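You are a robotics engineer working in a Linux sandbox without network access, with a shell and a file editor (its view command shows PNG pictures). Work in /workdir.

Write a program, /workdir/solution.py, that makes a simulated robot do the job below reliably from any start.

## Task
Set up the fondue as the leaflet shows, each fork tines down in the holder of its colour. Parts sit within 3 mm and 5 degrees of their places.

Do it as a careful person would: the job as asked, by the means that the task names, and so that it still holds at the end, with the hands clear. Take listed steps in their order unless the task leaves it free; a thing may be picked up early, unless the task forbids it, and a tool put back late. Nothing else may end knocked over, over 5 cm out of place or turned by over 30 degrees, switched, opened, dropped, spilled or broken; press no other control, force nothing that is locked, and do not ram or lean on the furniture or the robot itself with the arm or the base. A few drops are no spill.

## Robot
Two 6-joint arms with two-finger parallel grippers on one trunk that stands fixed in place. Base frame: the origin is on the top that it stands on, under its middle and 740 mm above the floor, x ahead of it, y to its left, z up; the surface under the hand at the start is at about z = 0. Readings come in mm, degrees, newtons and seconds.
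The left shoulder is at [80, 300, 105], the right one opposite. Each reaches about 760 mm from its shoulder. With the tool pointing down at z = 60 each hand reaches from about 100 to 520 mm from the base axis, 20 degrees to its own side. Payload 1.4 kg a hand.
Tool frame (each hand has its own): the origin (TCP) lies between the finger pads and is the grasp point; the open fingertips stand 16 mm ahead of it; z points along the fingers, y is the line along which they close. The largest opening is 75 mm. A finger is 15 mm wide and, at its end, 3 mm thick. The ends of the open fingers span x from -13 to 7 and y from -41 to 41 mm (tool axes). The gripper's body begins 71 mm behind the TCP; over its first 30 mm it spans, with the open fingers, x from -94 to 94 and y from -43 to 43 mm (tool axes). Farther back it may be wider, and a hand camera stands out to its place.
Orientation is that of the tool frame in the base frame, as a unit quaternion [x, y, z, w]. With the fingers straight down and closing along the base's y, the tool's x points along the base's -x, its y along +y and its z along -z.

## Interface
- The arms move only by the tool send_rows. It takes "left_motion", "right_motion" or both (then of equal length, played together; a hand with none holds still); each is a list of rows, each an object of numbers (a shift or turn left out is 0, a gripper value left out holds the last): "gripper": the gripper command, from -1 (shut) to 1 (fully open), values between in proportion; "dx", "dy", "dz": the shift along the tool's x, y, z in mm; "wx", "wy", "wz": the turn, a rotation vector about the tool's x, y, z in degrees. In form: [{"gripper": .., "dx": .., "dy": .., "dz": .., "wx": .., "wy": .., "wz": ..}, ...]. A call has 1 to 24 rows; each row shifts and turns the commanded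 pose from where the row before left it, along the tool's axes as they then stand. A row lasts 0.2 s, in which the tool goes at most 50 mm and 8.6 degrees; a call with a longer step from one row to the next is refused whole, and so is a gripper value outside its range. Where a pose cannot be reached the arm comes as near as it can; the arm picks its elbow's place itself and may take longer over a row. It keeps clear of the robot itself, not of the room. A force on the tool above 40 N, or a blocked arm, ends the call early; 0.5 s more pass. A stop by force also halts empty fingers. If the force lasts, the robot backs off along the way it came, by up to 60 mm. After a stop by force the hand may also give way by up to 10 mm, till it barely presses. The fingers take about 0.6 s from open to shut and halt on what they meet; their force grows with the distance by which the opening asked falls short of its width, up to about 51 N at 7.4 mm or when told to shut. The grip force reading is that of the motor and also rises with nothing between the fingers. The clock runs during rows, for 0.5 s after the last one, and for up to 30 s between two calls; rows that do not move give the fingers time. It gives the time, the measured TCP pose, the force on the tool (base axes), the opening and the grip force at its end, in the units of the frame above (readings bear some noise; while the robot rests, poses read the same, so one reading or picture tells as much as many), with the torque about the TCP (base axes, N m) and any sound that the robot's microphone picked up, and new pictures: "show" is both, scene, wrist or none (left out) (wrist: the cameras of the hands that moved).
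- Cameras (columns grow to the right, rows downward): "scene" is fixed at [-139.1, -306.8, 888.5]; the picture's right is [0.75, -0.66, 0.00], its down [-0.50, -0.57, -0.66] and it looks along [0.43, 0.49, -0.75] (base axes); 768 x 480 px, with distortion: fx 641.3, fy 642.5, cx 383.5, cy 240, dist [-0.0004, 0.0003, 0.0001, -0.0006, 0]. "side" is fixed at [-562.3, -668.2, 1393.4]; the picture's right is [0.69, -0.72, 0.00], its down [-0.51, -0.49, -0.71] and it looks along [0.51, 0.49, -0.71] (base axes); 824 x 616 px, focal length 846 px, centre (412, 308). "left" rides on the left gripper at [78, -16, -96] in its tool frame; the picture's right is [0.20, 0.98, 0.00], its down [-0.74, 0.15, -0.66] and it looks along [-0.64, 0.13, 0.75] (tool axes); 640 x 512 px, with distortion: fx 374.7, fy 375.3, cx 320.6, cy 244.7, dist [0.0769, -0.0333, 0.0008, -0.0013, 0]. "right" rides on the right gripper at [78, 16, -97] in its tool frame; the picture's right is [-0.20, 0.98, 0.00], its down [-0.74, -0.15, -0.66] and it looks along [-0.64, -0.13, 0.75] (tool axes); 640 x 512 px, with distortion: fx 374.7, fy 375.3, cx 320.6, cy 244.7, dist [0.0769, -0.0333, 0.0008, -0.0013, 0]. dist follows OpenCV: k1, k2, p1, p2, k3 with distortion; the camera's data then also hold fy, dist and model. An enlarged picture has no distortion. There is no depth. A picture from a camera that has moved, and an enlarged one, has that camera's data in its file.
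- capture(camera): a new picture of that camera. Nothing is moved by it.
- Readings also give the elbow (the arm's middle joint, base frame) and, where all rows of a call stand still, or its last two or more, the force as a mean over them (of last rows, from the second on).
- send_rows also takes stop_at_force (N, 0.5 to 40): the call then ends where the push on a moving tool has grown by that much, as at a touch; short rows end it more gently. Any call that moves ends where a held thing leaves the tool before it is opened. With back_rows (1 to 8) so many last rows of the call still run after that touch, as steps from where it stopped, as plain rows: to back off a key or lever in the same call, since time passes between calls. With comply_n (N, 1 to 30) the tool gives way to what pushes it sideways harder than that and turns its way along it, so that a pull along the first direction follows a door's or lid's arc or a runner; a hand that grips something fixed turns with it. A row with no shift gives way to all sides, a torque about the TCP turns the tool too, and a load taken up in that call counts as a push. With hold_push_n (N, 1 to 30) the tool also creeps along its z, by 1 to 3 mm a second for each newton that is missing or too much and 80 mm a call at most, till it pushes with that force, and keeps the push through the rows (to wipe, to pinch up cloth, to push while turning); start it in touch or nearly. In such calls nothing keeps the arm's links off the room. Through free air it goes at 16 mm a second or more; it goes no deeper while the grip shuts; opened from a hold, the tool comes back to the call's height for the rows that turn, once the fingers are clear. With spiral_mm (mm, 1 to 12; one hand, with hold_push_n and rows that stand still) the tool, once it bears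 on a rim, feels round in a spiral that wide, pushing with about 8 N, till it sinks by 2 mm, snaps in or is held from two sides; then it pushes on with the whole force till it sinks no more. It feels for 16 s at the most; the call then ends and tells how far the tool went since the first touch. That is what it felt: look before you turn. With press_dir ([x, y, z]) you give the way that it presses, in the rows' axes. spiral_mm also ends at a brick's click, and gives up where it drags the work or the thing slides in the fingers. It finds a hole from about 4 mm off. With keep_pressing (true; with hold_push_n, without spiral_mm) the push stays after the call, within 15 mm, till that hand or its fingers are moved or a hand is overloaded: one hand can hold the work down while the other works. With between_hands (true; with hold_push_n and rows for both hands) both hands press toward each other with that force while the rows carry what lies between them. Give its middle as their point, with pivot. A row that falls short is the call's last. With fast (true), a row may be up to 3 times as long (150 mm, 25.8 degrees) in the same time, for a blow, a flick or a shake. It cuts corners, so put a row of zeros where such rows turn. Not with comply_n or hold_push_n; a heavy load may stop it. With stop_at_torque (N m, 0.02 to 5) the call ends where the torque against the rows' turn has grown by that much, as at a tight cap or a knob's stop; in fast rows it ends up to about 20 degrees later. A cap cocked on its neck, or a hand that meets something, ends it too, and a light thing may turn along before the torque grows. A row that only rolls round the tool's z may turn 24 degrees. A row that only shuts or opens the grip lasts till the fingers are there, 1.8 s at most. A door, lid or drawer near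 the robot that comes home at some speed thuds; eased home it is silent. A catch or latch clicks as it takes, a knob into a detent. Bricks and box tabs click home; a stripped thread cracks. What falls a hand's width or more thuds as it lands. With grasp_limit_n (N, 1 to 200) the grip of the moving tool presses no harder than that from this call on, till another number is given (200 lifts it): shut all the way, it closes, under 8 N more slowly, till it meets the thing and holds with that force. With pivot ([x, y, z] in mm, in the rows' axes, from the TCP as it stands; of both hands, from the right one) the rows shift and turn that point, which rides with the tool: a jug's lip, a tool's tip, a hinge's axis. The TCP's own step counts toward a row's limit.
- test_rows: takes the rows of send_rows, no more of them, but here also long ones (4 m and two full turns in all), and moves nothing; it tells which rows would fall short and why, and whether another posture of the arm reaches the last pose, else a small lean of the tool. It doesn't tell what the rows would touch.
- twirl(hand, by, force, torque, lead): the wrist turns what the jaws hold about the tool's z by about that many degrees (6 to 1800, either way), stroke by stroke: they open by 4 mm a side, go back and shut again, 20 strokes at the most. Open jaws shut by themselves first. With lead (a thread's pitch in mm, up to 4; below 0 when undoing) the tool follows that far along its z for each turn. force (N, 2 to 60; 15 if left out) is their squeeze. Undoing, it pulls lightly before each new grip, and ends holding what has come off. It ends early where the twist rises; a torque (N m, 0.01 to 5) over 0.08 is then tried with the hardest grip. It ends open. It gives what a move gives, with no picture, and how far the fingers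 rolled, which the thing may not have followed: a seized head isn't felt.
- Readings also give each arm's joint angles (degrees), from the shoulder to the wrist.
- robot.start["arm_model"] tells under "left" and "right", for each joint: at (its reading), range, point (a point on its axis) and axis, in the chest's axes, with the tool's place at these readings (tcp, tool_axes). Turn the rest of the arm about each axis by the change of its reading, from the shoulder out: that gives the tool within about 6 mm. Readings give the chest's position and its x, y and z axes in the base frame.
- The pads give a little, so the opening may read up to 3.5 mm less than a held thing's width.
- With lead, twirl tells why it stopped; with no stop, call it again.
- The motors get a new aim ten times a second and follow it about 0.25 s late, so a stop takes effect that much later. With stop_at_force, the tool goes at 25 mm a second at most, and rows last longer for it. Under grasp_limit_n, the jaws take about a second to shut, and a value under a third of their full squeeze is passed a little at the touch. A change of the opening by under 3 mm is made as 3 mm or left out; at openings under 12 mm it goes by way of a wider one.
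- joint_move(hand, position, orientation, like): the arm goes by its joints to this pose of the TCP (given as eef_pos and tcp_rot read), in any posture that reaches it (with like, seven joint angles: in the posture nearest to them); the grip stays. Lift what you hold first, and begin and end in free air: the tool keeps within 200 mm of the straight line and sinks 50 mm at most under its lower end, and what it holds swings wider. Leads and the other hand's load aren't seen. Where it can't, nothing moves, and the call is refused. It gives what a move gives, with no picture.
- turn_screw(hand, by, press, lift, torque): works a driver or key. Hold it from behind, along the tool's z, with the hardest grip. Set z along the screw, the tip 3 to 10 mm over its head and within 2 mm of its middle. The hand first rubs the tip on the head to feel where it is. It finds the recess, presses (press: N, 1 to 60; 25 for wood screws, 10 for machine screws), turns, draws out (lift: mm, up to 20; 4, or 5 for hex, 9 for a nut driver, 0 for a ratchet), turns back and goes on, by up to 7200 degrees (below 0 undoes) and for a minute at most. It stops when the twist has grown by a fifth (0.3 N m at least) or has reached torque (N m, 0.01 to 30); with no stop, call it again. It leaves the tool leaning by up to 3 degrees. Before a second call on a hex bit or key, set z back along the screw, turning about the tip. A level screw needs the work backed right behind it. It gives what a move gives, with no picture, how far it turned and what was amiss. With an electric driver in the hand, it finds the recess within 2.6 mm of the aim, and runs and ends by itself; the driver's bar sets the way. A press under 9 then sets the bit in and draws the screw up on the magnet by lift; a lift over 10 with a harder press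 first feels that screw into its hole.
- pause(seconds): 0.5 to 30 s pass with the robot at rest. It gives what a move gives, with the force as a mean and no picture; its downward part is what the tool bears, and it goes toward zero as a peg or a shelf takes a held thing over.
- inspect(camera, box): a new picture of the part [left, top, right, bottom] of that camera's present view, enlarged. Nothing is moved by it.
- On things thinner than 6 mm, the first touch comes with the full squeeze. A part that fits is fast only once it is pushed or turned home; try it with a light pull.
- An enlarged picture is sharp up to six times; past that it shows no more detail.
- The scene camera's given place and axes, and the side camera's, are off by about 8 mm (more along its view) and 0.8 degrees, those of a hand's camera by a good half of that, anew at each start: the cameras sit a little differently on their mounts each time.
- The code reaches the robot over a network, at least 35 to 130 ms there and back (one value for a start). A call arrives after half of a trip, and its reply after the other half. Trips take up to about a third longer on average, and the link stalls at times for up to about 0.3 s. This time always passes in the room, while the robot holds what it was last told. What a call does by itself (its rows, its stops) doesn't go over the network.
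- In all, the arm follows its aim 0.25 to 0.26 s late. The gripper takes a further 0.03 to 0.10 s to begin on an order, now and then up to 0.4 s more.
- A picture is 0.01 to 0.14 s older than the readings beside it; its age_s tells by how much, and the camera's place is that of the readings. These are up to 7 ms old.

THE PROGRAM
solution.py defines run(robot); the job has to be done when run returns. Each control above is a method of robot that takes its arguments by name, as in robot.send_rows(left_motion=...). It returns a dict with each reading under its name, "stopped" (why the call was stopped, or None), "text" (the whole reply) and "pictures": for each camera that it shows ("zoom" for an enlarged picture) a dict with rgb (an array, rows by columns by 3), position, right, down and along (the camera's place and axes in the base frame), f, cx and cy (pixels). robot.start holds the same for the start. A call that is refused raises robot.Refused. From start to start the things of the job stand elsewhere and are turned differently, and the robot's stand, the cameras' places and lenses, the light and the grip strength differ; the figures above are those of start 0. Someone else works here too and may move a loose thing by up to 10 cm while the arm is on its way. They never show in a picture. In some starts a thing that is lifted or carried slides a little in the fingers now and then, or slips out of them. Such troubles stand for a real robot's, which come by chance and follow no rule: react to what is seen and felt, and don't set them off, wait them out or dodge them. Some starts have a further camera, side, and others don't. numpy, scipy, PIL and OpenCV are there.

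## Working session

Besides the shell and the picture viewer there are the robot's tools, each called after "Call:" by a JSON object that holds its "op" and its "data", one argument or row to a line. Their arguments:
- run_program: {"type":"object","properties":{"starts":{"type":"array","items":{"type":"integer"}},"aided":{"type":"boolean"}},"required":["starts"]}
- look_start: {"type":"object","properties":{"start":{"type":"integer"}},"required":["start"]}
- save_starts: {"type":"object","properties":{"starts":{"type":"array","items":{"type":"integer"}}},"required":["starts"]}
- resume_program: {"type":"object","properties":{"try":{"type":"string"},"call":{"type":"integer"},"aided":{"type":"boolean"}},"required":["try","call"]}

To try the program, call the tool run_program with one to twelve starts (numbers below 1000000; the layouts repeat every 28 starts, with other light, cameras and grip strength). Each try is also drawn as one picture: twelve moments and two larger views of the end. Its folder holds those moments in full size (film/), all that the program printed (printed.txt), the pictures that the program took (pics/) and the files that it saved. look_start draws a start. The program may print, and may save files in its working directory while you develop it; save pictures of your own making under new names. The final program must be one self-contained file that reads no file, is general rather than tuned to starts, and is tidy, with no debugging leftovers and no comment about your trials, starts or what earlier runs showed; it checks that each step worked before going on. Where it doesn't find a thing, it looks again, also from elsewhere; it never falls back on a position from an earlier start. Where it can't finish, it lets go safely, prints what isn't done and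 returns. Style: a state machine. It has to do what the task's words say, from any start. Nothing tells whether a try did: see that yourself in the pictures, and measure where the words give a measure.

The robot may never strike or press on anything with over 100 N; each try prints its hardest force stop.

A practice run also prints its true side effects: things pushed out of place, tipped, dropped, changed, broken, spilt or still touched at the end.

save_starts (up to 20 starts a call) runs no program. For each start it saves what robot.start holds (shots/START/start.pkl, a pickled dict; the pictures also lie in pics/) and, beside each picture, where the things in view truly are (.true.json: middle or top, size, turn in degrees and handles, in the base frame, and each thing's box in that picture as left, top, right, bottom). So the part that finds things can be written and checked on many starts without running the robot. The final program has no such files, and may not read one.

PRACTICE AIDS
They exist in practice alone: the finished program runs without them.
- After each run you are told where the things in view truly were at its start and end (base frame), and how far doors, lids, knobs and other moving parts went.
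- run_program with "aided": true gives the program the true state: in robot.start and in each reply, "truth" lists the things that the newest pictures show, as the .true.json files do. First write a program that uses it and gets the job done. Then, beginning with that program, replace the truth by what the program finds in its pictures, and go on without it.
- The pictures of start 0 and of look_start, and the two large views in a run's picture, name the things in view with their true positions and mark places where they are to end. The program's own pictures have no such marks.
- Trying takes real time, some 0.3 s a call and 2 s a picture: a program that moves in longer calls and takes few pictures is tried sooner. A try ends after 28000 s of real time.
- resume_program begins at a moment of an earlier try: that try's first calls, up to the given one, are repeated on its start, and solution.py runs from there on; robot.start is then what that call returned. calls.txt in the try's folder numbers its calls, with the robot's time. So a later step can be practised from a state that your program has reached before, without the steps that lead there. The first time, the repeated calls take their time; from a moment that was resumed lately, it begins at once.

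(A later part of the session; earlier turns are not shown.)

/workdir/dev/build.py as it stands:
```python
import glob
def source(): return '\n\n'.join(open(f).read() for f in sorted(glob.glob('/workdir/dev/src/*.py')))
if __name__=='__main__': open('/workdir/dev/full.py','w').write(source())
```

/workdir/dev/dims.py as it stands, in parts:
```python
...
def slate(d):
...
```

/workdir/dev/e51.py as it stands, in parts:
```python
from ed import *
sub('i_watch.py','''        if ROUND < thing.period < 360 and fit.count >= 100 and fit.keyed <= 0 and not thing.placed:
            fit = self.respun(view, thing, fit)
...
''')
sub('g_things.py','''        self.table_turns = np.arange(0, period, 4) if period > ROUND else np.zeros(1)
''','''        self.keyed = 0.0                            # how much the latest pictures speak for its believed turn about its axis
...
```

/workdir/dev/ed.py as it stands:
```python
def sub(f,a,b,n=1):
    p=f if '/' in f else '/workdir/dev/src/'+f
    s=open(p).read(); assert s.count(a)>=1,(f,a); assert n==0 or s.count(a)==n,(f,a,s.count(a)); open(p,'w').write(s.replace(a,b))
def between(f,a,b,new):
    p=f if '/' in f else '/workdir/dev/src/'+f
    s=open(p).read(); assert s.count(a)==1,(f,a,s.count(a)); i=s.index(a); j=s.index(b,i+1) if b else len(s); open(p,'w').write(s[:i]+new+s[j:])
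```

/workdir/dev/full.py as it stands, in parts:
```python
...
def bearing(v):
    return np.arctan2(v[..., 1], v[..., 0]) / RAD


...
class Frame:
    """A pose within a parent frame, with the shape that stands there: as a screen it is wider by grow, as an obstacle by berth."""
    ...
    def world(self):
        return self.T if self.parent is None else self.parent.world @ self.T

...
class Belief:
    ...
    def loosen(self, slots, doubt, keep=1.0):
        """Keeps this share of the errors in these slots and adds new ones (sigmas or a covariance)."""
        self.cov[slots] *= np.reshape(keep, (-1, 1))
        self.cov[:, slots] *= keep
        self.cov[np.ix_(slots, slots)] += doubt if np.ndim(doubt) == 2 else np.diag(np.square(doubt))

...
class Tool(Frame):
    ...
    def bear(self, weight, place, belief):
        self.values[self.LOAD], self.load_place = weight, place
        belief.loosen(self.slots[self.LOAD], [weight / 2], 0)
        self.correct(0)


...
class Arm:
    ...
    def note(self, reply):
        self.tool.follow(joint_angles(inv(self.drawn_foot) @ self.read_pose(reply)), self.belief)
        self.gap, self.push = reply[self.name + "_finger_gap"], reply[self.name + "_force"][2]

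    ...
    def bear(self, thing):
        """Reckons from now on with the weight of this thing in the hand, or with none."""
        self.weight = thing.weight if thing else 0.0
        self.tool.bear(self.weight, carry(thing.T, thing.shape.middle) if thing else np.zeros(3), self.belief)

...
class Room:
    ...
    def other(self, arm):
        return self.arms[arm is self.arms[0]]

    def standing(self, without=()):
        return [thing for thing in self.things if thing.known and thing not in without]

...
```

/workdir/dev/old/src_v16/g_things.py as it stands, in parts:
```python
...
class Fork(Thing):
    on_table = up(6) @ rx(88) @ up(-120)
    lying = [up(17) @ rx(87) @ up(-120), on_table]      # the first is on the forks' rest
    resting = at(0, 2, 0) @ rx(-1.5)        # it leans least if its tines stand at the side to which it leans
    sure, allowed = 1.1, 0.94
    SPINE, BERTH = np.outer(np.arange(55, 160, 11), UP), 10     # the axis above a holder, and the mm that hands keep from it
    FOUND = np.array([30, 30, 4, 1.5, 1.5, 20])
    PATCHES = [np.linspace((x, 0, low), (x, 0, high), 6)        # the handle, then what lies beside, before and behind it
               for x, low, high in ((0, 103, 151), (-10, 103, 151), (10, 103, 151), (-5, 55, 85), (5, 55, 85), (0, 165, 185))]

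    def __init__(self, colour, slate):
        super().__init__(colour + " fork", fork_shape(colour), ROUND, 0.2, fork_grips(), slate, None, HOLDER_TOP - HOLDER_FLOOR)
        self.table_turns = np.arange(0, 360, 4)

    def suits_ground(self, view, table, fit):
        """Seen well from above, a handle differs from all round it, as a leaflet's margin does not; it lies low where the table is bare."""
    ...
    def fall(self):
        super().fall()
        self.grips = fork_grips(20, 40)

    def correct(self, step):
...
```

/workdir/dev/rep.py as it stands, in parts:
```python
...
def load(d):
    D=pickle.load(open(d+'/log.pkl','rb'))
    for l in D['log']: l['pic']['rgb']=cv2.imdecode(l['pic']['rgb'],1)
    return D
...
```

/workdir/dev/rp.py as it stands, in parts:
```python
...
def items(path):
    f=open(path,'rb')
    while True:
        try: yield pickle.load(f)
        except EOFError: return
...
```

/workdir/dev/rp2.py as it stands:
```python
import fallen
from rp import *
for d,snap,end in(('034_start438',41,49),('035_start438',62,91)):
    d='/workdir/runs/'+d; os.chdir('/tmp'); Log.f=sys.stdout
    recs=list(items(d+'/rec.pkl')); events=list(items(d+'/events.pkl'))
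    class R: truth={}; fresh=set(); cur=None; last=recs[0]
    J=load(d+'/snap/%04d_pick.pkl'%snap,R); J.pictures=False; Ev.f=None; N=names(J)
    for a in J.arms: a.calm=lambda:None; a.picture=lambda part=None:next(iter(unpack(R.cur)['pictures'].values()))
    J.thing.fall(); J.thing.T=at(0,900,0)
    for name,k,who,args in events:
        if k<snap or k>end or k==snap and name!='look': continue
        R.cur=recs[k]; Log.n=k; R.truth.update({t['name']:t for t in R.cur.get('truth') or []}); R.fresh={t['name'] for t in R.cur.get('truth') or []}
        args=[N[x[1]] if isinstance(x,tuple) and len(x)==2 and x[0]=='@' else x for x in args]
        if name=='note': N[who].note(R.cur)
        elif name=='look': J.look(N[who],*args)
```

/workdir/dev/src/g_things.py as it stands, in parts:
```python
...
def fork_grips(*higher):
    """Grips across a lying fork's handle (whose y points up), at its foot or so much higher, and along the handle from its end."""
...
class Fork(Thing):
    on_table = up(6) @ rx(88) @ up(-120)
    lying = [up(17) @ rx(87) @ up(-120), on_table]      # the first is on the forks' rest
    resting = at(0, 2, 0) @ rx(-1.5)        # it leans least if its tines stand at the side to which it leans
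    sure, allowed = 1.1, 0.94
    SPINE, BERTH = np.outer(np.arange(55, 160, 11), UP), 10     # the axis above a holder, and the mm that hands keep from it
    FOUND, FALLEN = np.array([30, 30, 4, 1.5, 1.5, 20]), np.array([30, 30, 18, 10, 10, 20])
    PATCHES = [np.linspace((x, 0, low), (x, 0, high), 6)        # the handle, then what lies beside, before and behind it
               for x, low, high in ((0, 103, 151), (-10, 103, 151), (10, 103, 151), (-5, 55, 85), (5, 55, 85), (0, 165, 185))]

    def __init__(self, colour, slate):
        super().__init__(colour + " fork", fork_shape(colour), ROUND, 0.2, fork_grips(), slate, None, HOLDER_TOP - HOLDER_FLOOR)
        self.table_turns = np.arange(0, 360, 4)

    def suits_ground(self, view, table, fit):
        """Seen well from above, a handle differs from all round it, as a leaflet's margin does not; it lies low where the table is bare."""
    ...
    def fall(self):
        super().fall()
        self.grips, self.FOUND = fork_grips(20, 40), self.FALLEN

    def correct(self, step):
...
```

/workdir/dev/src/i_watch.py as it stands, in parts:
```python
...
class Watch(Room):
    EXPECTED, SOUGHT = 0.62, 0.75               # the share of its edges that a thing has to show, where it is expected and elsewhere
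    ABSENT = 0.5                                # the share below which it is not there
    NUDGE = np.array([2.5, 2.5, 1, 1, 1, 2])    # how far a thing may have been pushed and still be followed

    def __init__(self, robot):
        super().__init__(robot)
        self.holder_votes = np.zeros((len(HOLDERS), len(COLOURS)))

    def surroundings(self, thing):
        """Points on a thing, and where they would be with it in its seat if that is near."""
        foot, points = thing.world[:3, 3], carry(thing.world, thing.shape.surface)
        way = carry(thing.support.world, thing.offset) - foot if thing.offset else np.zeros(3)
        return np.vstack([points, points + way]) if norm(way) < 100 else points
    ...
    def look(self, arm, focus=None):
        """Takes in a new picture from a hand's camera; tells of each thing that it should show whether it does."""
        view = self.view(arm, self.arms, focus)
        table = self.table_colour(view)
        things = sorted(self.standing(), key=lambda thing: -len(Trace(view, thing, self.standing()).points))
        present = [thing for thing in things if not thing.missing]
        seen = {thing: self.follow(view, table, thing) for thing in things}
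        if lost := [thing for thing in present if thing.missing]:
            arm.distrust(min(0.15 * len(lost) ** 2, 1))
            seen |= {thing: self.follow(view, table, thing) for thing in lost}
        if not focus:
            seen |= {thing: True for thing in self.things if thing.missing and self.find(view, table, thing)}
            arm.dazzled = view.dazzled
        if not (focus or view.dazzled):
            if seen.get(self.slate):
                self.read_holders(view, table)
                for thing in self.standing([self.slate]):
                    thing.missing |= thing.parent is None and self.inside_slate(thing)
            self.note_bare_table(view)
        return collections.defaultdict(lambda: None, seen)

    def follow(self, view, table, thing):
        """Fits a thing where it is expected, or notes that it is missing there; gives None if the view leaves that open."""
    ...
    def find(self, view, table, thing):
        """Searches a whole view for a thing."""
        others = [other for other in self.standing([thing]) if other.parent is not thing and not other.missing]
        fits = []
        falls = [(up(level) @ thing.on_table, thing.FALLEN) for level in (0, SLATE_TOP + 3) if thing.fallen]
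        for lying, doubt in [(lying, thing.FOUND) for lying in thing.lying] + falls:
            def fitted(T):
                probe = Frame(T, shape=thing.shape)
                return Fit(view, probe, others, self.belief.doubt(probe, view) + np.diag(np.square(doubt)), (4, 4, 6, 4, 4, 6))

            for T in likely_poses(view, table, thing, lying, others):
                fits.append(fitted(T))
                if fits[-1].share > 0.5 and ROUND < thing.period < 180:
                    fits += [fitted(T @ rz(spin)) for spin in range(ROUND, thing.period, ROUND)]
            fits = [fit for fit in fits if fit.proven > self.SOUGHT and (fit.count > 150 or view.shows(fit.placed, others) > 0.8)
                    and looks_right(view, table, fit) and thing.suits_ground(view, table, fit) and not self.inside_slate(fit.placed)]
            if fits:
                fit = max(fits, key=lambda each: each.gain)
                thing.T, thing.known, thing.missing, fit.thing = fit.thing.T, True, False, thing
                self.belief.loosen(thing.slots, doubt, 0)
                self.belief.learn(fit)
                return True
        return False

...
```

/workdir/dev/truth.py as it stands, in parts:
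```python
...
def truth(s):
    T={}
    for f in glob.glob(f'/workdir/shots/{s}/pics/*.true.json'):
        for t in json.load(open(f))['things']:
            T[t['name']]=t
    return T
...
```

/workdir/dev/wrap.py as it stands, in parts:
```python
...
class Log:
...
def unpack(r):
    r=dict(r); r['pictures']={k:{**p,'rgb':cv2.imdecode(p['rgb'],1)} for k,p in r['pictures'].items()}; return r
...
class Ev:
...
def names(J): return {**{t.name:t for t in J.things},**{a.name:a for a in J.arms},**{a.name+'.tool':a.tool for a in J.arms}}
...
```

```bash
cd /workdir/dev; python - <<'E'
from ed import *
sub('g_things.py','''        self.grips, self.FOUND = fork_grips(20, 40), self.FALLEN
''','''        self.grips = fork_grips(20, 40)
''')
sub('g_things.py','''    FOUND, FALLEN = np.array([30, 30, 4, 1.5, 1.5, 20]), np.array([30, 30, 18, 10, 10, 20])
''','''    FOUND = np.array([30, 30, 4, 1.5, 1.5, 20])
''')
sub('i_watch.py','''self.belief.loosen(thing.slots, doubt, 0)''','''self.belief.loosen(thing.slots, 1.3 * thing.FALLEN if thing.fallen else doubt, 0)''')
E
python rp2.py | cut -c1-200
```

```text
  41     0   look l gap 9.3 slate 190/0.82; !yello 40/0.38; white 51/0.88 found; err [ 7.5 -4.  -9.5] tilt 89.9/101; serr [ 6.1 -2.9 -0. ]; vg 6.89
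  45     0   look l gap 9.3 z2.2 d385 e22 slate 436/0.85; white 113/0.91 [-2.2  4.4 24.9 12.9 -8.   2.4]; err [ 8.  -1.5 -1.5] tilt 102.1/101; serr [ 5.7 -2.6 -0. ]; vg 2.16
  49     0   look l gap 9.3 z2.2 d245 e88 slate 245/0.87; white 145/0.86 [-1.3  0.3 -0.4 -2.1  0.7  0.1]; err [ 7.2 -2.5  0.1] tilt 100.7/101; serr [ 6.  -3.2 -0. ]; vg 0.81
  62     0   look r gap 9.9 slate 189/0.86; white 46/0.91 found; err [ 3.4 -1.2  1.6] tilt 90.2/101; serr [ 6.2 -0.2  0. ]; vg 15.20
  65     0   look l gap 9.3 z1.9 d302 e42 slate 351/0.90; white 88/0.91 [ 1.4 -1.5 10.6 18.5  1.4 -1.6]; err [ 4.4 -0.2  2.9] tilt 97.3/101; serr [6.  0.1 0. ]; vg 2.40
  68     0   look r gap 9.9 z2.3 d394 e16 slate 371/0.81; white 117/0.86 [ 0.   0.6  0.9 -4.7 -5.5  0.2]; err [5.6 0.3 0.2] tilt 99.9/101; serr [ 6.2  1.2 -0. ]; vg 1.25
  72     0   look l gap 9.3 z1.4 d212 e75 slate 173/0.89; white 107/0.91 [ 0.3  0.3 -0.   2.   0.6  0. ]; err [ 5.7  1.  -0.2] tilt 100.2/101; serr [ 6.2  1.2 -0. ]; vg 0.51
  79     0   look l gap 9.3 slate 156/0.92; white 51/0.90 [-0.  -0.1  0.  -0.1 -0.  -0. ]; err [ 5.9  0.7 -0.2] tilt 100.2/101; serr [ 6.4  0.9 -0. ]; vg 0.44
  84     0   look l gap 28.5 slate 277/0.78; white 92/0.91 [-0.1  0.   0.1  0.6  0.2 -0. ]; err [ 5.9  0.7 -0.3] tilt 100.3/101; serr [ 6.5  0.9 -0. ]; vg 0.41
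  88     0   look l gap 28.5 slate 283/0.78; !pot 34/0.59; white 99/0.93 [-0.1  0.1  0.1  0.4  0.1  0. ]; err [ 5.8  0.8 -0.3] tilt 100.4/101; serr [ 6.5  1.  -0. ]; vg 0.39
  91     0   look l gap 28.5 slate 284/0.80; !burne 40/0.60; !pot 24/0.42; white 101/0.92 [-0.1  0.   0.1  0.2  0.1  0. ]; err [ 5.7  0.8 -0.3] tilt 100.4/101; serr [ 6.4  1.  -0. ]; vg 0.39
```

```bash
cd /workdir/dev; python - <<'E'
from ed import *
sub('i_watch.py','1.3 * thing.FALLEN if','thing.FALLEN if')
E
python build.py; awk 'length>140' full.py
```

```text
(no output)
```

Call:
{"op": "resume_program", "data": {
  "try": "031_start438",
  "call": 828,
  "aided": true
}}

```text
start 438: the program ran to its end; ended at 2119 s after 552 calls; force stops 0; side effects: none; picture: runs/036_start438/film.png
truly, at the start (base frame, mm): fondue slate middle [340.0, 247.0, 34.0], turned 81.0 degrees; blue fondue fork middle [351.0, -13.0, 15.0], turned 7.0 degrees; yellow fondue fork middle [280.0, -22.0, 15.0], turned 7.0 degrees; green fondue fork middle [387.0, -9.0, 15.0], turned 7.0 degrees; white fondue fork middle [315.0, -18.0, 15.0], turned 7.0 degrees; fondue burner middle [237.0, 508.0, 16.0], turned -56.0 degrees; flame ring middle [355.0, 420.0, 6.0], turned -38.0 degrees; pot stand middle [537.0, 427.0, 36.0], turned -70.0 degrees; fondue pot middle [591.0, -64.0, 28.0], turned -90.0 degrees; splash guard middle [522.0, -188.0, 12.0], turned -90.0 degrees; fondue lid middle [312.0, -192.0, 15.0], turned -43.0 degrees; new cone middle [288.0, -286.0, 17.0], turned -90.0 degrees; crank nut middle [236.0, -406.0, 125.0], turned -90.0 degrees; bridge bar middle [236.0, -406.0, 93.0], turned -90.0 degrees; leaflet middle [444.0, -496.0, 133.0], turned -109.0 degrees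; coffee mill middle [236.0, -406.0, 63.0], turned -90.0 degrees
truly, at the end (base frame, mm): fondue slate middle [312.0, 261.0, 34.0], turned 80.0 degrees; blue fondue fork middle [381.0, 327.0, 92.0], turned -29.0 degrees; yellow fondue fork middle [343.0, 343.0, 92.0], turned 14.0 degrees; green fondue fork middle [228.0, 338.0, 13.0], turned 136.0 degrees; white fondue fork middle [304.0, 348.0, 93.0], turned 78.0 degrees; fondue burner middle [307.0, 237.0, 30.0], turned -171.0 degrees; flame ring middle [307.0, 237.0, 43.0], turned -55.0 degrees; pot stand middle [308.0, 237.0, 50.0], turned -40.0 degrees; fondue pot middle [230.0, 73.0, 51.0], turned 161.0 degrees; splash guard middle [183.0, -1.0, 12.0], turned 138.0 degrees; fondue lid middle [103.0, 13.0, 17.0], turned 7.0 degrees; crank nut middle [236.0, -406.0, 125.0], turned -90.0 degrees; mill crank middle [196.0, -406.0, 121.0], turned -180.0 degrees; bridge bar middle [236.0, -406.0, 93.0], turned -90.0 degrees; coffee mill middle [236.0, -406.0, 63.0], turned -90.0 degrees; new cone middle [288.0, -286.0, 17.0], turned -90.0 degrees
Setback in pick: no hand can get at the white fork
Setback in pick: no hand can get at the white fork
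Setback in check: the white fork does not sit right
Setback in check: the white fork is not to be seen in its place
Setback in place: the white fork can't be watched going in
Setback in place: the white fork can't be watched going in
Setback in place: the white fork can't be watched going in
The fondue is set up.
```

```bash
cd /workdir/runs/036_start438; grep -n "PICK\|PLACE\|SET_DOWN\|HAND_OVER\|SETBACK\|moved fon\|moved.*fork\|moved splash\|grasp \| put \|MISFIT\|STOPPED\|SOUND\|release" log.txt | cut -c1-190 | head -70
```

```text
15:  58  1232 PICK white fork
23:  65  1251 SETBACK pick Setback no hand can get at the white fork
27:  72  1265 PICK white fork
28:  72  1265 SETBACK pick Setback no hand can get at the white fork
31:  79  1282 PICK white fork
32:  79  1282  grasp left white fork across tilt 15 at [246.  297.3  23.1] q [  8.4 -18.7 143.9  41.9   6.2 -18. ]
47: 101  1313 SET_DOWN white fork
48: 101  1313  put left white fork at [195.2 584.8   1.8] q [ 47.4  11.3 118.3  51.3   1.4 -87.6]
49: 102  1321    moved fondue slate [340.0, 247.0, 34.0] -> [312.0, 261.0, 34.0] tilt 0 yaw 80.0
50: 102  1321    moved blue fondue fork [412.0, 322.0, 93.0] -> [381.0, 327.0, 92.0] tilt 5 yaw -29.0
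51: 102  1321    moved yellow fondue fork [370.0, 329.0, 92.0] -> [343.0, 342.0, 92.0] tilt 4 yaw 13.0
52: 102  1321    moved green fondue fork [332.0, 327.0, 92.0] -> [310.0, 349.0, 92.0] tilt 4 yaw 147.0
53: 102  1321    moved fondue burner [336.0, 223.0, 30.0] -> [307.0, 237.0, 30.0] tilt 0 yaw -171.0
56: 102  1321    moved fondue pot [338.0, 222.0, 106.0] -> [308.0, 236.0, 106.0] tilt 0 yaw -97.0
57: 102  1321    moved splash guard [338.0, 222.0, 139.0] -> [308.0, 236.0, 139.0] tilt 0 yaw 127.0
58: 102  1321    moved fondue lid [338.0, 222.0, 161.0] -> [308.0, 236.0, 161.0] tilt 0 yaw -6.0
69: 118  1339  release: off goal [ 0.4  0.1  0.3  0.  -0.4  0.1] 
71: 122  1344 PICK white fork
75: 126  1354  grasp left white fork across tilt 17 at [287.4 490.   16.4] q [ 22.6  10.8 123.6  42.5 -16.6  67.3]
84: 140  1371    moved white fondue fork [250.0, 526.0, 6.0] -> [247.0, 523.0, 6.0] tilt 90 yaw 44.0
87: 143  1374 PLACE white fork
88: 143  1374  put left white fork at [302.7 335.5  14.4] q [-32.4 -36.6 145.8  36.8 -69.2 -53.2]
117: 181  1433  release: off goal [-2.9 -0.5 -0.3  1.2 -0.9 -0.2] TRUE [-12.9 -22.5   2. ] tilt 2
118: 183  1437    moved white fondue fork [268.0, 307.0, 83.0] -> [242.0, 305.0, 17.0] tilt 98 yaw 132.0
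131: 198  1472  MISFIT white fork 4.13 [ 9.3  8.1 -1.4 -2.   3.3 44.8] abs [ 9.3 -8.1 -1.4] TRUE [-50.8  19.6 -76. ] tilt 98
135: 201  1477  MISFIT white fork 4.26 [ 9.8  8.1 -1.  -2.1  3.3 44.8] abs [ 9.4 -8.6 -0.9] TRUE [-50.8  19.6 -76. ] tilt 98
136: 201  1477 SETBACK check Setback the white fork does not sit right
138: 203  1480  MISFIT white fork 4.26 [ 9.8  8.1 -1.  -2.1  3.3 44.8] abs [ 9.4 -8.6 -0.9] TRUE [-50.8  19.6 -76. ] tilt 98
139: 203  1480 PICK white fork
141: 205  1488  grasp left white fork across tilt 71 at [308.5 345.3 163. ] q [-16.1 -48.1 148.7  19.5 -48.2 -24.7]
160: 223  1513    moved green fondue fork [310.0, 349.0, 92.0] -> [314.0, 348.0, 185.0] tilt 4 yaw 147.0
163: 225  1514 PLACE white fork
164: 225  1514  put left white fork at [302.8 336.1  14.4] q [-27.  -50.6 149.7  24.8 -58.8 -30.9]
165: 226  1515    moved green fondue fork [313.0, 349.0, 184.0] -> [298.0, 333.0, 169.0] tilt 2 yaw 147.0
166: 227  1516    moved green fondue fork [298.0, 333.0, 169.0] -> [297.0, 335.0, 168.0] tilt 1 yaw 148.0
175: 240  1540    moved green fondue fork [296.0, 335.0, 168.0] -> [292.0, 334.0, 162.0] tilt 1 yaw 147.0
177: 241  1541    moved green fondue fork [292.0, 334.0, 162.0] -> [292.0, 335.0, 158.0] tilt 1 yaw 148.0
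179: 242  1542    moved green fondue fork [292.0, 335.0, 158.0] -> [294.0, 337.0, 156.0] tilt 1 yaw 148.0
190: 257  1572    moved green fondue fork [296.0, 336.0, 155.0] -> [296.0, 331.0, 175.0] tilt 0 yaw 148.0
191: 258  1572    moved green fondue fork [296.0, 331.0, 175.0] -> [295.0, 332.0, 165.0] tilt 1 yaw 148.0
193: 259  1573    moved green fondue fork [295.0, 332.0, 165.0] -> [294.0, 332.0, 163.0] tilt 0 yaw 148.0
195: 260  1574    moved green fondue fork [294.0, 332.0, 163.0] -> [294.0, 334.0, 158.0] tilt 0 yaw 148.0
199: 264  1577    moved green fondue fork [294.0, 334.0, 158.0] -> [293.0, 334.0, 152.0] tilt 1 yaw 148.0
201: 265  1578    moved green fondue fork [293.0, 334.0, 152.0] -> [298.0, 331.0, 173.0] tilt 1 yaw 148.0
202: 266  1579    moved green fondue fork [298.0, 331.0, 173.0] -> [294.0, 334.0, 164.0] tilt 0 yaw 148.0
204: 267  1580    moved green fondue fork [294.0, 334.0, 164.0] -> [293.0, 334.0, 160.0] tilt 1 yaw 148.0
206: 268  1581    moved green fondue fork [293.0, 334.0, 160.0] -> [293.0, 333.0, 154.0] tilt 1 yaw 147.0
210: 272  1583    moved green fondue fork [293.0, 333.0, 154.0] -> [294.0, 333.0, 152.0] tilt 1 yaw 147.0
212: 273  1584    moved green fondue fork [294.0, 333.0, 152.0] -> [294.0, 334.0, 147.0] tilt 0 yaw 148.0
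214: 274  1585    moved green fondue fork [294.0, 334.0, 147.0] -> [295.0, 334.0, 143.0] tilt 0 yaw 148.0
216: 275  1586    moved green fondue fork [295.0, 334.0, 143.0] -> [295.0, 335.0, 138.0] tilt 1 yaw 148.0
218: 276  1587    moved green fondue fork [295.0, 335.0, 138.0] -> [294.0, 336.0, 132.0] tilt 0 yaw 148.0
220: 277  1588    moved green fondue fork [294.0, 336.0, 132.0] -> [293.0, 335.0, 122.0] tilt 0 yaw 148.0
222: 278  1589    moved green fondue fork [293.0, 335.0, 122.0] -> [290.0, 332.0, 113.0] tilt 1 yaw 148.0
224: 279  1590    moved green fondue fork [290.0, 332.0, 113.0] -> [291.0, 331.0, 106.0] tilt 1 yaw 148.0
226: 280  1591    moved green fondue fork [291.0, 331.0, 106.0] -> [291.0, 331.0, 97.0] tilt 2 yaw 148.0
228: 281  1592    moved green fondue fork [291.0, 331.0, 97.0] -> [292.0, 333.0, 97.0] tilt 2 yaw 148.0
231: 283  1593    moved green fondue fork [292.0, 332.0, 97.0] -> [293.0, 329.0, 97.0] tilt 2 yaw 148.0
233: 284  1594    moved green fondue fork [293.0, 329.0, 97.0] -> [291.0, 331.0, 98.0] tilt 2 yaw 148.0
237: 288  1597  release: off goal [ 0.1 -2.2  1.2  0.5 -2.1  0.3] TRUE [-50.8  19.6 -76. ] tilt 98
238: 289  1599    moved green fondue fork [290.0, 332.0, 96.0] -> [211.0, 292.0, 16.0] tilt 98 yaw 109.0
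251: 305  1632 SETBACK check Setback the white fork is not to be seen in its place
256: 314  1656 PICK white fork
260: 318  1670  grasp left white fork across tilt 26 at [218.2 268.3  19.5] q [-51.4  -9.5 147.5  56.3 -21.7  79.1]
264: 328  1694    moved green fondue fork [211.0, 292.0, 16.0] -> [207.0, 297.0, 16.0] tilt 97 yaw 118.0
265: 328  1694    moved white fondue fork [243.0, 305.0, 17.0] -> [239.0, 309.0, 16.0] tilt 98 yaw -52.0
272: 335  1701    moved green fondue fork [208.0, 297.0, 16.0] -> [209.0, 295.0, 17.0] tilt 98 yaw 120.0
273: 335  1701    moved white fondue fork [240.0, 308.0, 16.0] -> [244.0, 306.0, 17.0] tilt 98 yaw -49.0
275: 336  1703    moved green fondue fork [209.0, 295.0, 17.0] -> [206.0, 290.0, 33.0] tilt 111 yaw 123.0
277: 338  1704 PLACE white fork
```

View /workdir/runs/036_start438/film.png

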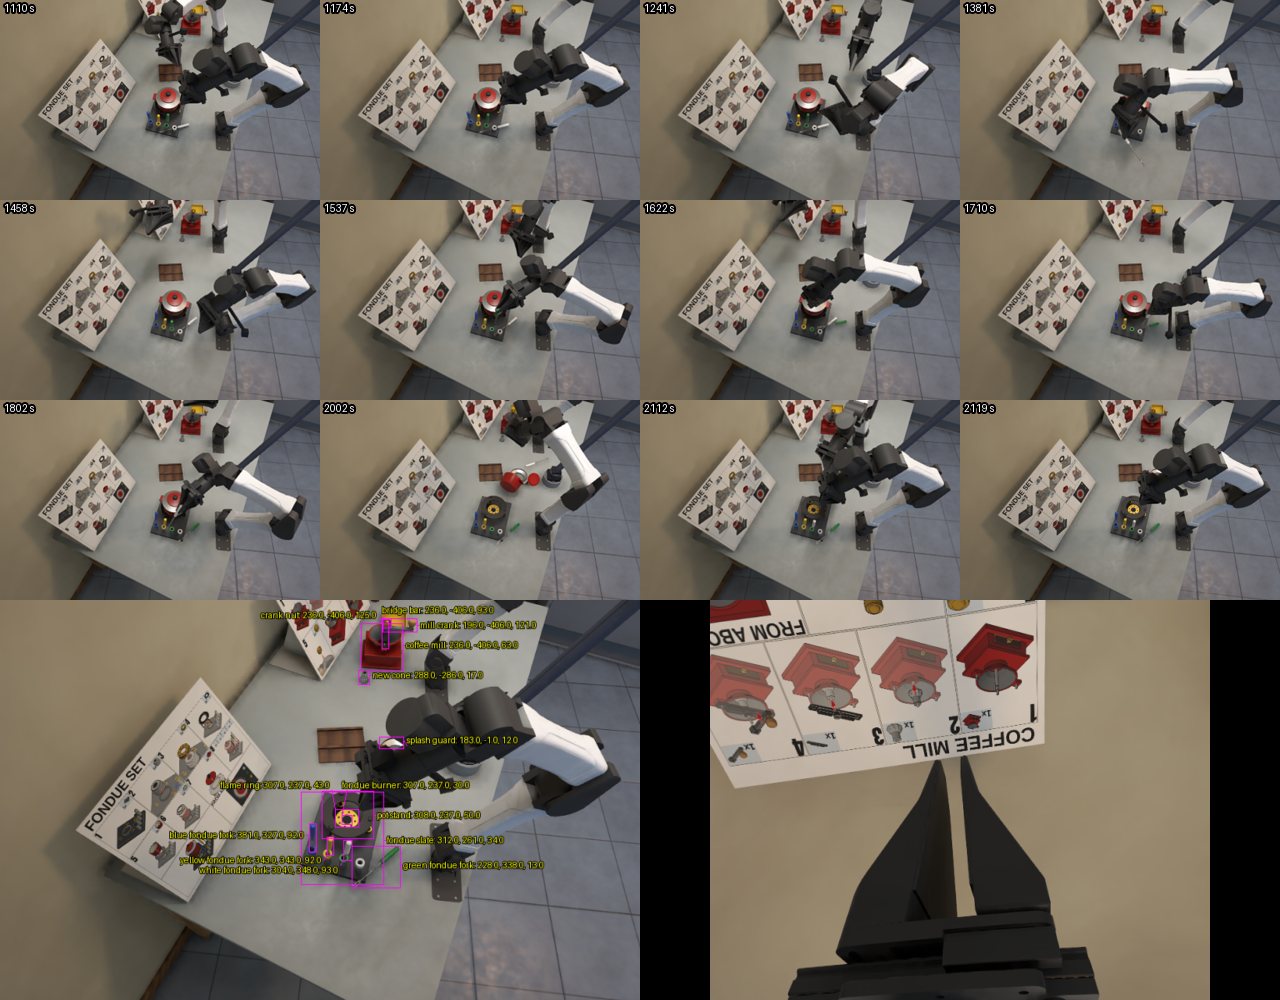

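```bash
cd /workdir/runs/036_start438; sed -n '44,48p;59,122p' log.txt | grep -v " app \|outlook" | cut -c1-230; cd ../../dev; python - <<'E'
from rp import *
recs=list(items('/workdir/runs/036_start438/rec.pkl'))
for i in range(96,105):
    r=recs[i]; print(i,r['name'],len(r['call'].get('left_motion',[])),r.get('left_eef_pos'),r.get('left_force'),r.get('left_torque'),r.get('left_finger_gap'),r.get('sound'),[(t['centre'],t['tilt']) for t in r.get('truth') or [] if t['name'] in('white fondue fork','fondue slate')])
E
```

```text
  98  1310  grasped True gap 10.2
 101  1313   look l gap 10.2 slate 224/0.79; !white 20/0.70 [ 0.2 -1.2 -0.7  0.   0.4 -0.7]; err [8.7 1.2 6.6] tilt 100.7/93; serr [ 7.2 -0.7 -0. ]; vg 5.55
 101  1313 SET_DOWN white fork
 101  1313  put left white fork at [195.2 584.8   1.8] q [ 47.4  11.3 118.3  51.3   1.4 -87.6]
 106  1330   look l gap 9.9 !white 20/0.70 [-4.5 -5.1  3.3  0.8  1.3  2.2]; err [ 0.4  5.5 11.7] tilt 88.1/78
 111  1334   look l gap 9.9 !white 22/0.55 [ 2.2 -1.4 -1.6 -0.1 -0.1 -0.2]; err [1.1 4.2 3.4] tilt 87.8/87
 117  1338   look l gap 9.9 !white 21/0.48 [ 1.4 -0.3 -0.2  0.2  0.1 -0.3]; err [ 1.1  3.5 -0.7] tilt 87.7/90
 118  1339  release: off goal [ 0.4  0.1  0.3  0.  -0.4  0.1] 
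 122  1344   look l gap 23.9 white 97/0.93 [ 2.2 -1.9 -5.3 -0.6 -0.6 -0.3]; err [ 3.   1.4 -4.8] tilt 86.9/90
 122  1344 PICK white fork
 126  1354   look l gap 9.9 z1.6 d258 e32 white 140/0.84 [ 1.2  0.5  5.6  1.6  1.5 -0.3]; err [ 3.6  1.5 -2.4] tilt 89.1/90
 126  1354  grasp left white fork across tilt 17 at [287.4 490.   16.4] q [ 22.6  10.8 123.6  42.5 -16.6  67.3]
 130  1361   look l gap 27.9 !slate 34/0.35; white 72/0.83 [ 0.1  1.1 -0.2  0.2 -0.1 -0.1]; err [ 3.8  2.2 -2.8] tilt 89.1/90
 135  1365   look l gap 27.9 !slate 17/0.24; white 94/0.82 [-0.1  0.6 -0.1  0.   0.  -0. ]; err [ 3.8  2.5 -3. ] tilt 89.1/90
 139  1369   look l gap 27.9 !slate 13/0.38; white 103/0.88 [-0.2  0.4 -0.2 -0.   0.  -0. ]; err [ 3.8  2.8 -3.2] tilt 89.1/90
 140  1371    moved white fondue fork [250.0, 526.0, 6.0] -> [247.0, 523.0, 6.0] tilt 90 yaw 44.0
 140  1371  grasped True gap 9.9
 143  1374   look l gap 9.9 !slate 39/0.31; white 63/0.79 [-3.8 -2.8 -3.1 -0.9 -0.1  0.8]; err [ 4.4  3.  -4.6] tilt 88.0/90
 143  1374 PLACE white fork
 143  1374  put left white fork at [302.7 335.5  14.4] q [-32.4 -36.6 145.8  36.8 -69.2 -53.2]
 148  1390   look l gap 9.9 !green 21/0.14; white 63/0.84 [-3.5 -2.6 -0.4 -1.2  1.8 -0.3]; err [ 8.4  0.5 -3.1] tilt 2.4/2; vg 6.74
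 149  1396    moved leaflet [444.0, -496.0, 133.0] -> [682.0, 237.0, 133.0] tilt 0 yaw -108.0
 151  1397   look r gap 9.9 z3.9 d599 e49 !slate 64/0.27; !splas 143/0.14; !lid 59/0.19; !blue  76/0.00; !yello 99/0.23; !green 93/0.20; white 93/0.97 [-3.7 -0.6  1.9 -0.3  0.4  0.4]; err [ 7.8  0.2 -3. ] tilt 2.9/2; vg 2.28
 155  1410   look r gap 9.9 z3.2 d468 e43 !slate 12/0.25; !splas 55/0.18; !lid 121/0.24; !yello 55/0.16; !green 91/0.23; white 125/0.93 [-1.5 -0.8 -0.1  0.1 -0.1  0.2]; err [ 7.4 -0.5 -2.9] tilt 2.7/2; vg 1.77
 158  1414   look r gap 9.9 z3.0 d508 e30 !splas 209/0.21; !lid 218/0.22; !yello 55/0.53; !green 70/0.50; white 111/0.90 [ 2.   0.7  0.7  0.3 -0.1 -0.2]; err [ 7.6 -0.2 -2.7] tilt 2.5/2; vg 1.58
 163  1418   look r gap 9.9 z3.1 d517 e31 !splas 176/0.26; !lid 229/0.24; !yello 55/0.51; !green 76/0.50; white 110/0.88 [-0.  -0.1 -0.2  0.2 -0.1 -0.2]; err [ 7.9 -0.2 -2.7] tilt 0.3/1; vg 1.54
 164  1418   look l gap 9.9 !yello 24/0.00; !green 33/0.27; white 66/0.77 [-0.2  0.1  0.   0.1  0.1 -0.5]; err [ 7.9 -0.3 -2.7] tilt 0.2/1; vg 1.50
 179  1432   look r gap 9.9 z3.4 d554 e36 !pot 25/0.36; !splas 242/0.23; !lid 250/0.19; !yello 63/0.63; !green 84/0.50; white 62/0.76 [-0.3  0.4  0.3  0.   0.   0.1]; err [ 9.  -0.3 -3.2] tilt 1.4/2; vg 1.87
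 180  1432   look l gap 9.9 !pot 56/0.29; !splas 57/0.37; !blue  53/0.21; !yello 70/0.39; !green 81/0.49; white 66/0.76 [-0.4  0.5 -0.2  0.2  0.2 -0. ]; err [ 8.9 -0.2 -3.4] tilt 1.4/2; vg 1.83
 181  1433  release: off goal [-2.9 -0.5 -0.3  1.2 -0.9 -0.2] TRUE [-12.9 -22.5   2. ] tilt 2
 183  1437    moved white fondue fork [268.0, 307.0, 83.0] -> [242.0, 305.0, 17.0] tilt 98 yaw 132.0
 185  1438   look r gap 9.9 z3.4 d554 e36 !pot 24/0.21; !splas 279/0.27; !lid 253/0.17; !yello 63/0.62; !green 86/0.51; !white 75/0.16 [ 0.4  1.1  0.6 -0.  -1.3 -0.1]; err [56.9 28.8 75.6] tilt 1.4/98; vg 5.75
 186  1438   look l gap 23.9 !pot 56/0.21; !splas 63/0.27; !blue  50/0.22; !yello 60/0.40; !green 73/0.45; white 73/0.82 [ 4.1  1.4 -1.6 -2.9  3.   0.2]; err [65.1 34.2 74. ] tilt 2.8/98; vg 5.50
 186  1438 CHECK white fork
96 send_rows 1 [238.7, 301.3, 18.1] [-3.4, -2.3, -2.2] [0.05, 0.0, 0.01] 28.5 None [([340.0, 247.0, 34.0], 0), ([295.0, 324.0, 26.0], 101)]
97 send_rows 1 [239.5, 301.6, 18.9] [0.2, 0.6, -2.2] [-0.01, -0.06, 0.04] 28.5 None [([340.0, 247.0, 34.0], 0), ([295.0, 324.0, 26.0], 101)]
98 send_rows 4 [239.9, 301.2, 19.5] [2.3, -0.3, 0.3] [-0.02, -0.08, -0.01] 10.2 None [([340.0, 247.0, 34.0], 0), ([295.0, 324.0, 26.0], 101)]
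99 send_rows 7 [240.5, 300.7, 54.2] [2.5, 0.7, -7.8] [-0.15, 0.21, 0.19] 10.2 None [([340.0, 247.0, 34.0], 0), ([296.0, 324.0, 52.0], 93)]
100 pause 0 [240.4, 300.6, 54.5] [1.6, 0.7, -7.4] [-0.15, 0.21, 0.17] 10.2 None [([340.0, 247.0, 34.0], 0), ([296.0, 324.0, 52.0], 93)]
101 capture 0 None None None None None [([340.0, 247.0, 34.0], 0), ([296.0, 324.0, 52.0], 93)]
102 send_rows 24 [209.4, 334.9, 145.1] [-2.0, -2.4, -3.4] [-0.04, 0.01, -0.03] 9.9 None [([312.0, 261.0, 34.0], 0), ([236.0, 362.0, 91.0], 41)]
103 send_rows 24 [263.4, 462.9, 163.7] [1.6, -0.7, 2.6] [-0.08, 0.04, -0.03] 9.9 None [([312.0, 261.0, 34.0], 0), ([247.0, 499.0, 112.0], 42)]
104 send_rows 8 [288.3, 477.4, 39.6] [1.4, -1.9, 3.2] [0.19, 0.23, 0.08] 9.9 None [([312.0, 261.0, 34.0], 0), ([252.0, 520.0, 19.0], 78)]
```

```bash
cd /workdir/dev; grep -l "moved fondue slate" ../runs/*/log.txt | while read f; do echo $f $(grep "moved fondue slate" $f | head -2 | cut -c1-110); done; ls ../runs/*/rec.pkl | wc -l; python - <<'E'
from ed import *
sub('i_watch.py','''        if not focus:
            seen |= {thing: True''','''        laid = [thing for thing in things if self.slate in (thing, thing.parent)]
        if not self.slate.missing and sum(seen[thing] is False for thing in laid) > 1 + 2 * sum(bool(seen[thing]) for thing in laid):
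            self.slate.missing = True
            self.belief.loosen(self.slate.slots, self.DRAG)
            seen |= {thing: self.follow(view, table, thing) for thing in laid}
        if not focus:
            seen |= {thing: True''')
sub('i_watch.py','''still be followed
''','''still be followed
    DRAG = np.array([20, 20, 0, 0, 0, 6])       # how far the slate is sought first, where it has gone with all that is on it
''')
sub('i_watch.py','''        fits = []
        falls =''','''        riders, fits = [other for other in self.standing() if other.parent is thing], []
        falls =''')
sub('i_watch.py','''                probe = Frame(T, shape=thing.shape)
                return Fit(view, probe, others, self''','''                probe, screens = Frame(T, shape=thing.shape), others + [Frame(T @ rider.T, shape=rider.shape) for rider in riders]
                return Fit(view, probe, screens, self''')
E
cat > rp3.py <<'E'
import fallen
from rp import *
d='/workdir/runs/036_start438'; os.chdir('/tmp'); Log.f=sys.stdout
recs=list(items(d+'/rec.pkl')); events=list(items(d+'/events.pkl'))
def go(snap,first,end,prep=None,only=None):
    class R: truth={}; fresh=set(); cur=None; last=recs[0]
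    J=load(d+'/snap/'+snap+'.pkl',R); J.pictures=False; Ev.f=None; N=names(J)
    for a in J.arms: a.calm=lambda:None; a.picture=lambda part=None:next(iter(unpack(R.cur)['pictures'].values()))
    for name,k,who,args in events:
        if k<=first or k>end: continue
        R.cur=recs[k]; Log.n=k; R.truth.update({t['name']:t for t in R.cur.get('truth') or []}); R.fresh={t['name'] for t in R.cur.get('truth') or []}
        args=[N[x[1]] if isinstance(x,tuple) and len(x)==2 and x[0]=='@' else x for x in args]
        if name=='note': N[who].note(R.cur)
        elif name=='look':
            if only and k not in only: continue
            prep and prep(J); J.look(N[who],*args); print('       slate',J.slate.missing,J.slate.world[:2,3],bearing(J.slate.world[:3,0]).round(1))
        elif name=='bear': N[who].bear(*args)
        elif name!='loosen' or len(args[0])==6: getattr(J.belief,name)(*args)
if __name__=='__main__': go('0143_place',143,164)
E
python rp3.py | cut -c1-220
```

```text
../runs/023_start361/log.txt 222 356 moved fondue slate [387.0, 184.0, 34.0] -> [386.0, 187.0, 34.0] tilt 0 yaw -1.0
../runs/028_start372/log.txt 48 91 moved fondue slate [286.0, 222.0, 34.0] -> [219.0, 209.0, 34.0] tilt 0 yaw -96.0
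../runs/036_start438/log.txt 102 1321 moved fondue slate [340.0, 247.0, 34.0] -> [312.0, 261.0, 34.0] tilt 0 yaw 80.0
43
 148     0   look l gap 9.9 !green 21/0.14; white 63/0.84 [-3.5 -2.6 -0.4 -1.2  1.8 -0.3]; err [ 8.4  0.5 -3.1] tilt 2.4/2; vg 6.74
       slate False [347.2 246.1] 81.7
 151     0   look r gap 9.9 z3.9 d602 e49 !slate 110/0.55 MISSING; !blue  103/0.79; !yello 108/0.92; !green 104/0.73; white 93/0.97 [-3.7 -0.6  1.9 -0.3  0.4  0.4]; err [ 8.5  2.1 -2.6] tilt 2.8/2; vg 1.85
       slate True [319.2 260.9] 81.8
 155     0   look r gap 9.9 z3.2 d469 e43 !slate 16/0.44 MISSING; !green 88/0.19; white 129/0.91 [-0.1  0.1  1.2  0.2 -0.2 -0. ]; err [ 7.8  1.1 -1.8] tilt 3.0/2; vg 1.46
       slate True [319.3 260. ] 80.7
 158     0   look r gap 9.9 z3.0 d511 e30 slate 68/0.91 found; !blue  33/0.42; !green 68/0.25; white 111/0.89 [-0.2  0.3  0.2  0.4 -0.1 -0.5]; err [ 8.   2.1 -1.4] tilt 2.8/2; serr [ 7.8  0.9 -0. ]; vg 1.10
       slate False [319.8 261.9] 80.4
 163     0   look r gap 9.9 z3.1 d521 e31 slate 72/0.92; !blue  33/0.39; !green 70/0.43; white 110/0.87 [-0.3  0.   0.4  0.3 -0.1 -0.6]; err [ 8.3  1.9 -1. ] tilt 0.1/1; serr [ 7.9  1.  -0. ]; vg 1.21
       slate False [319.9 262. ] 80.2
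 164     0   look l gap 9.9 !blue  21/0.05; !green 33/0.45; white 66/0.77 [-0.   0.  -0.3  0.1  0.1 -0.7]; err [ 8.6  1.  -0.8] tilt 0.1/1; vg 0.83
       slate False [319.6 262.1] 80.3
```

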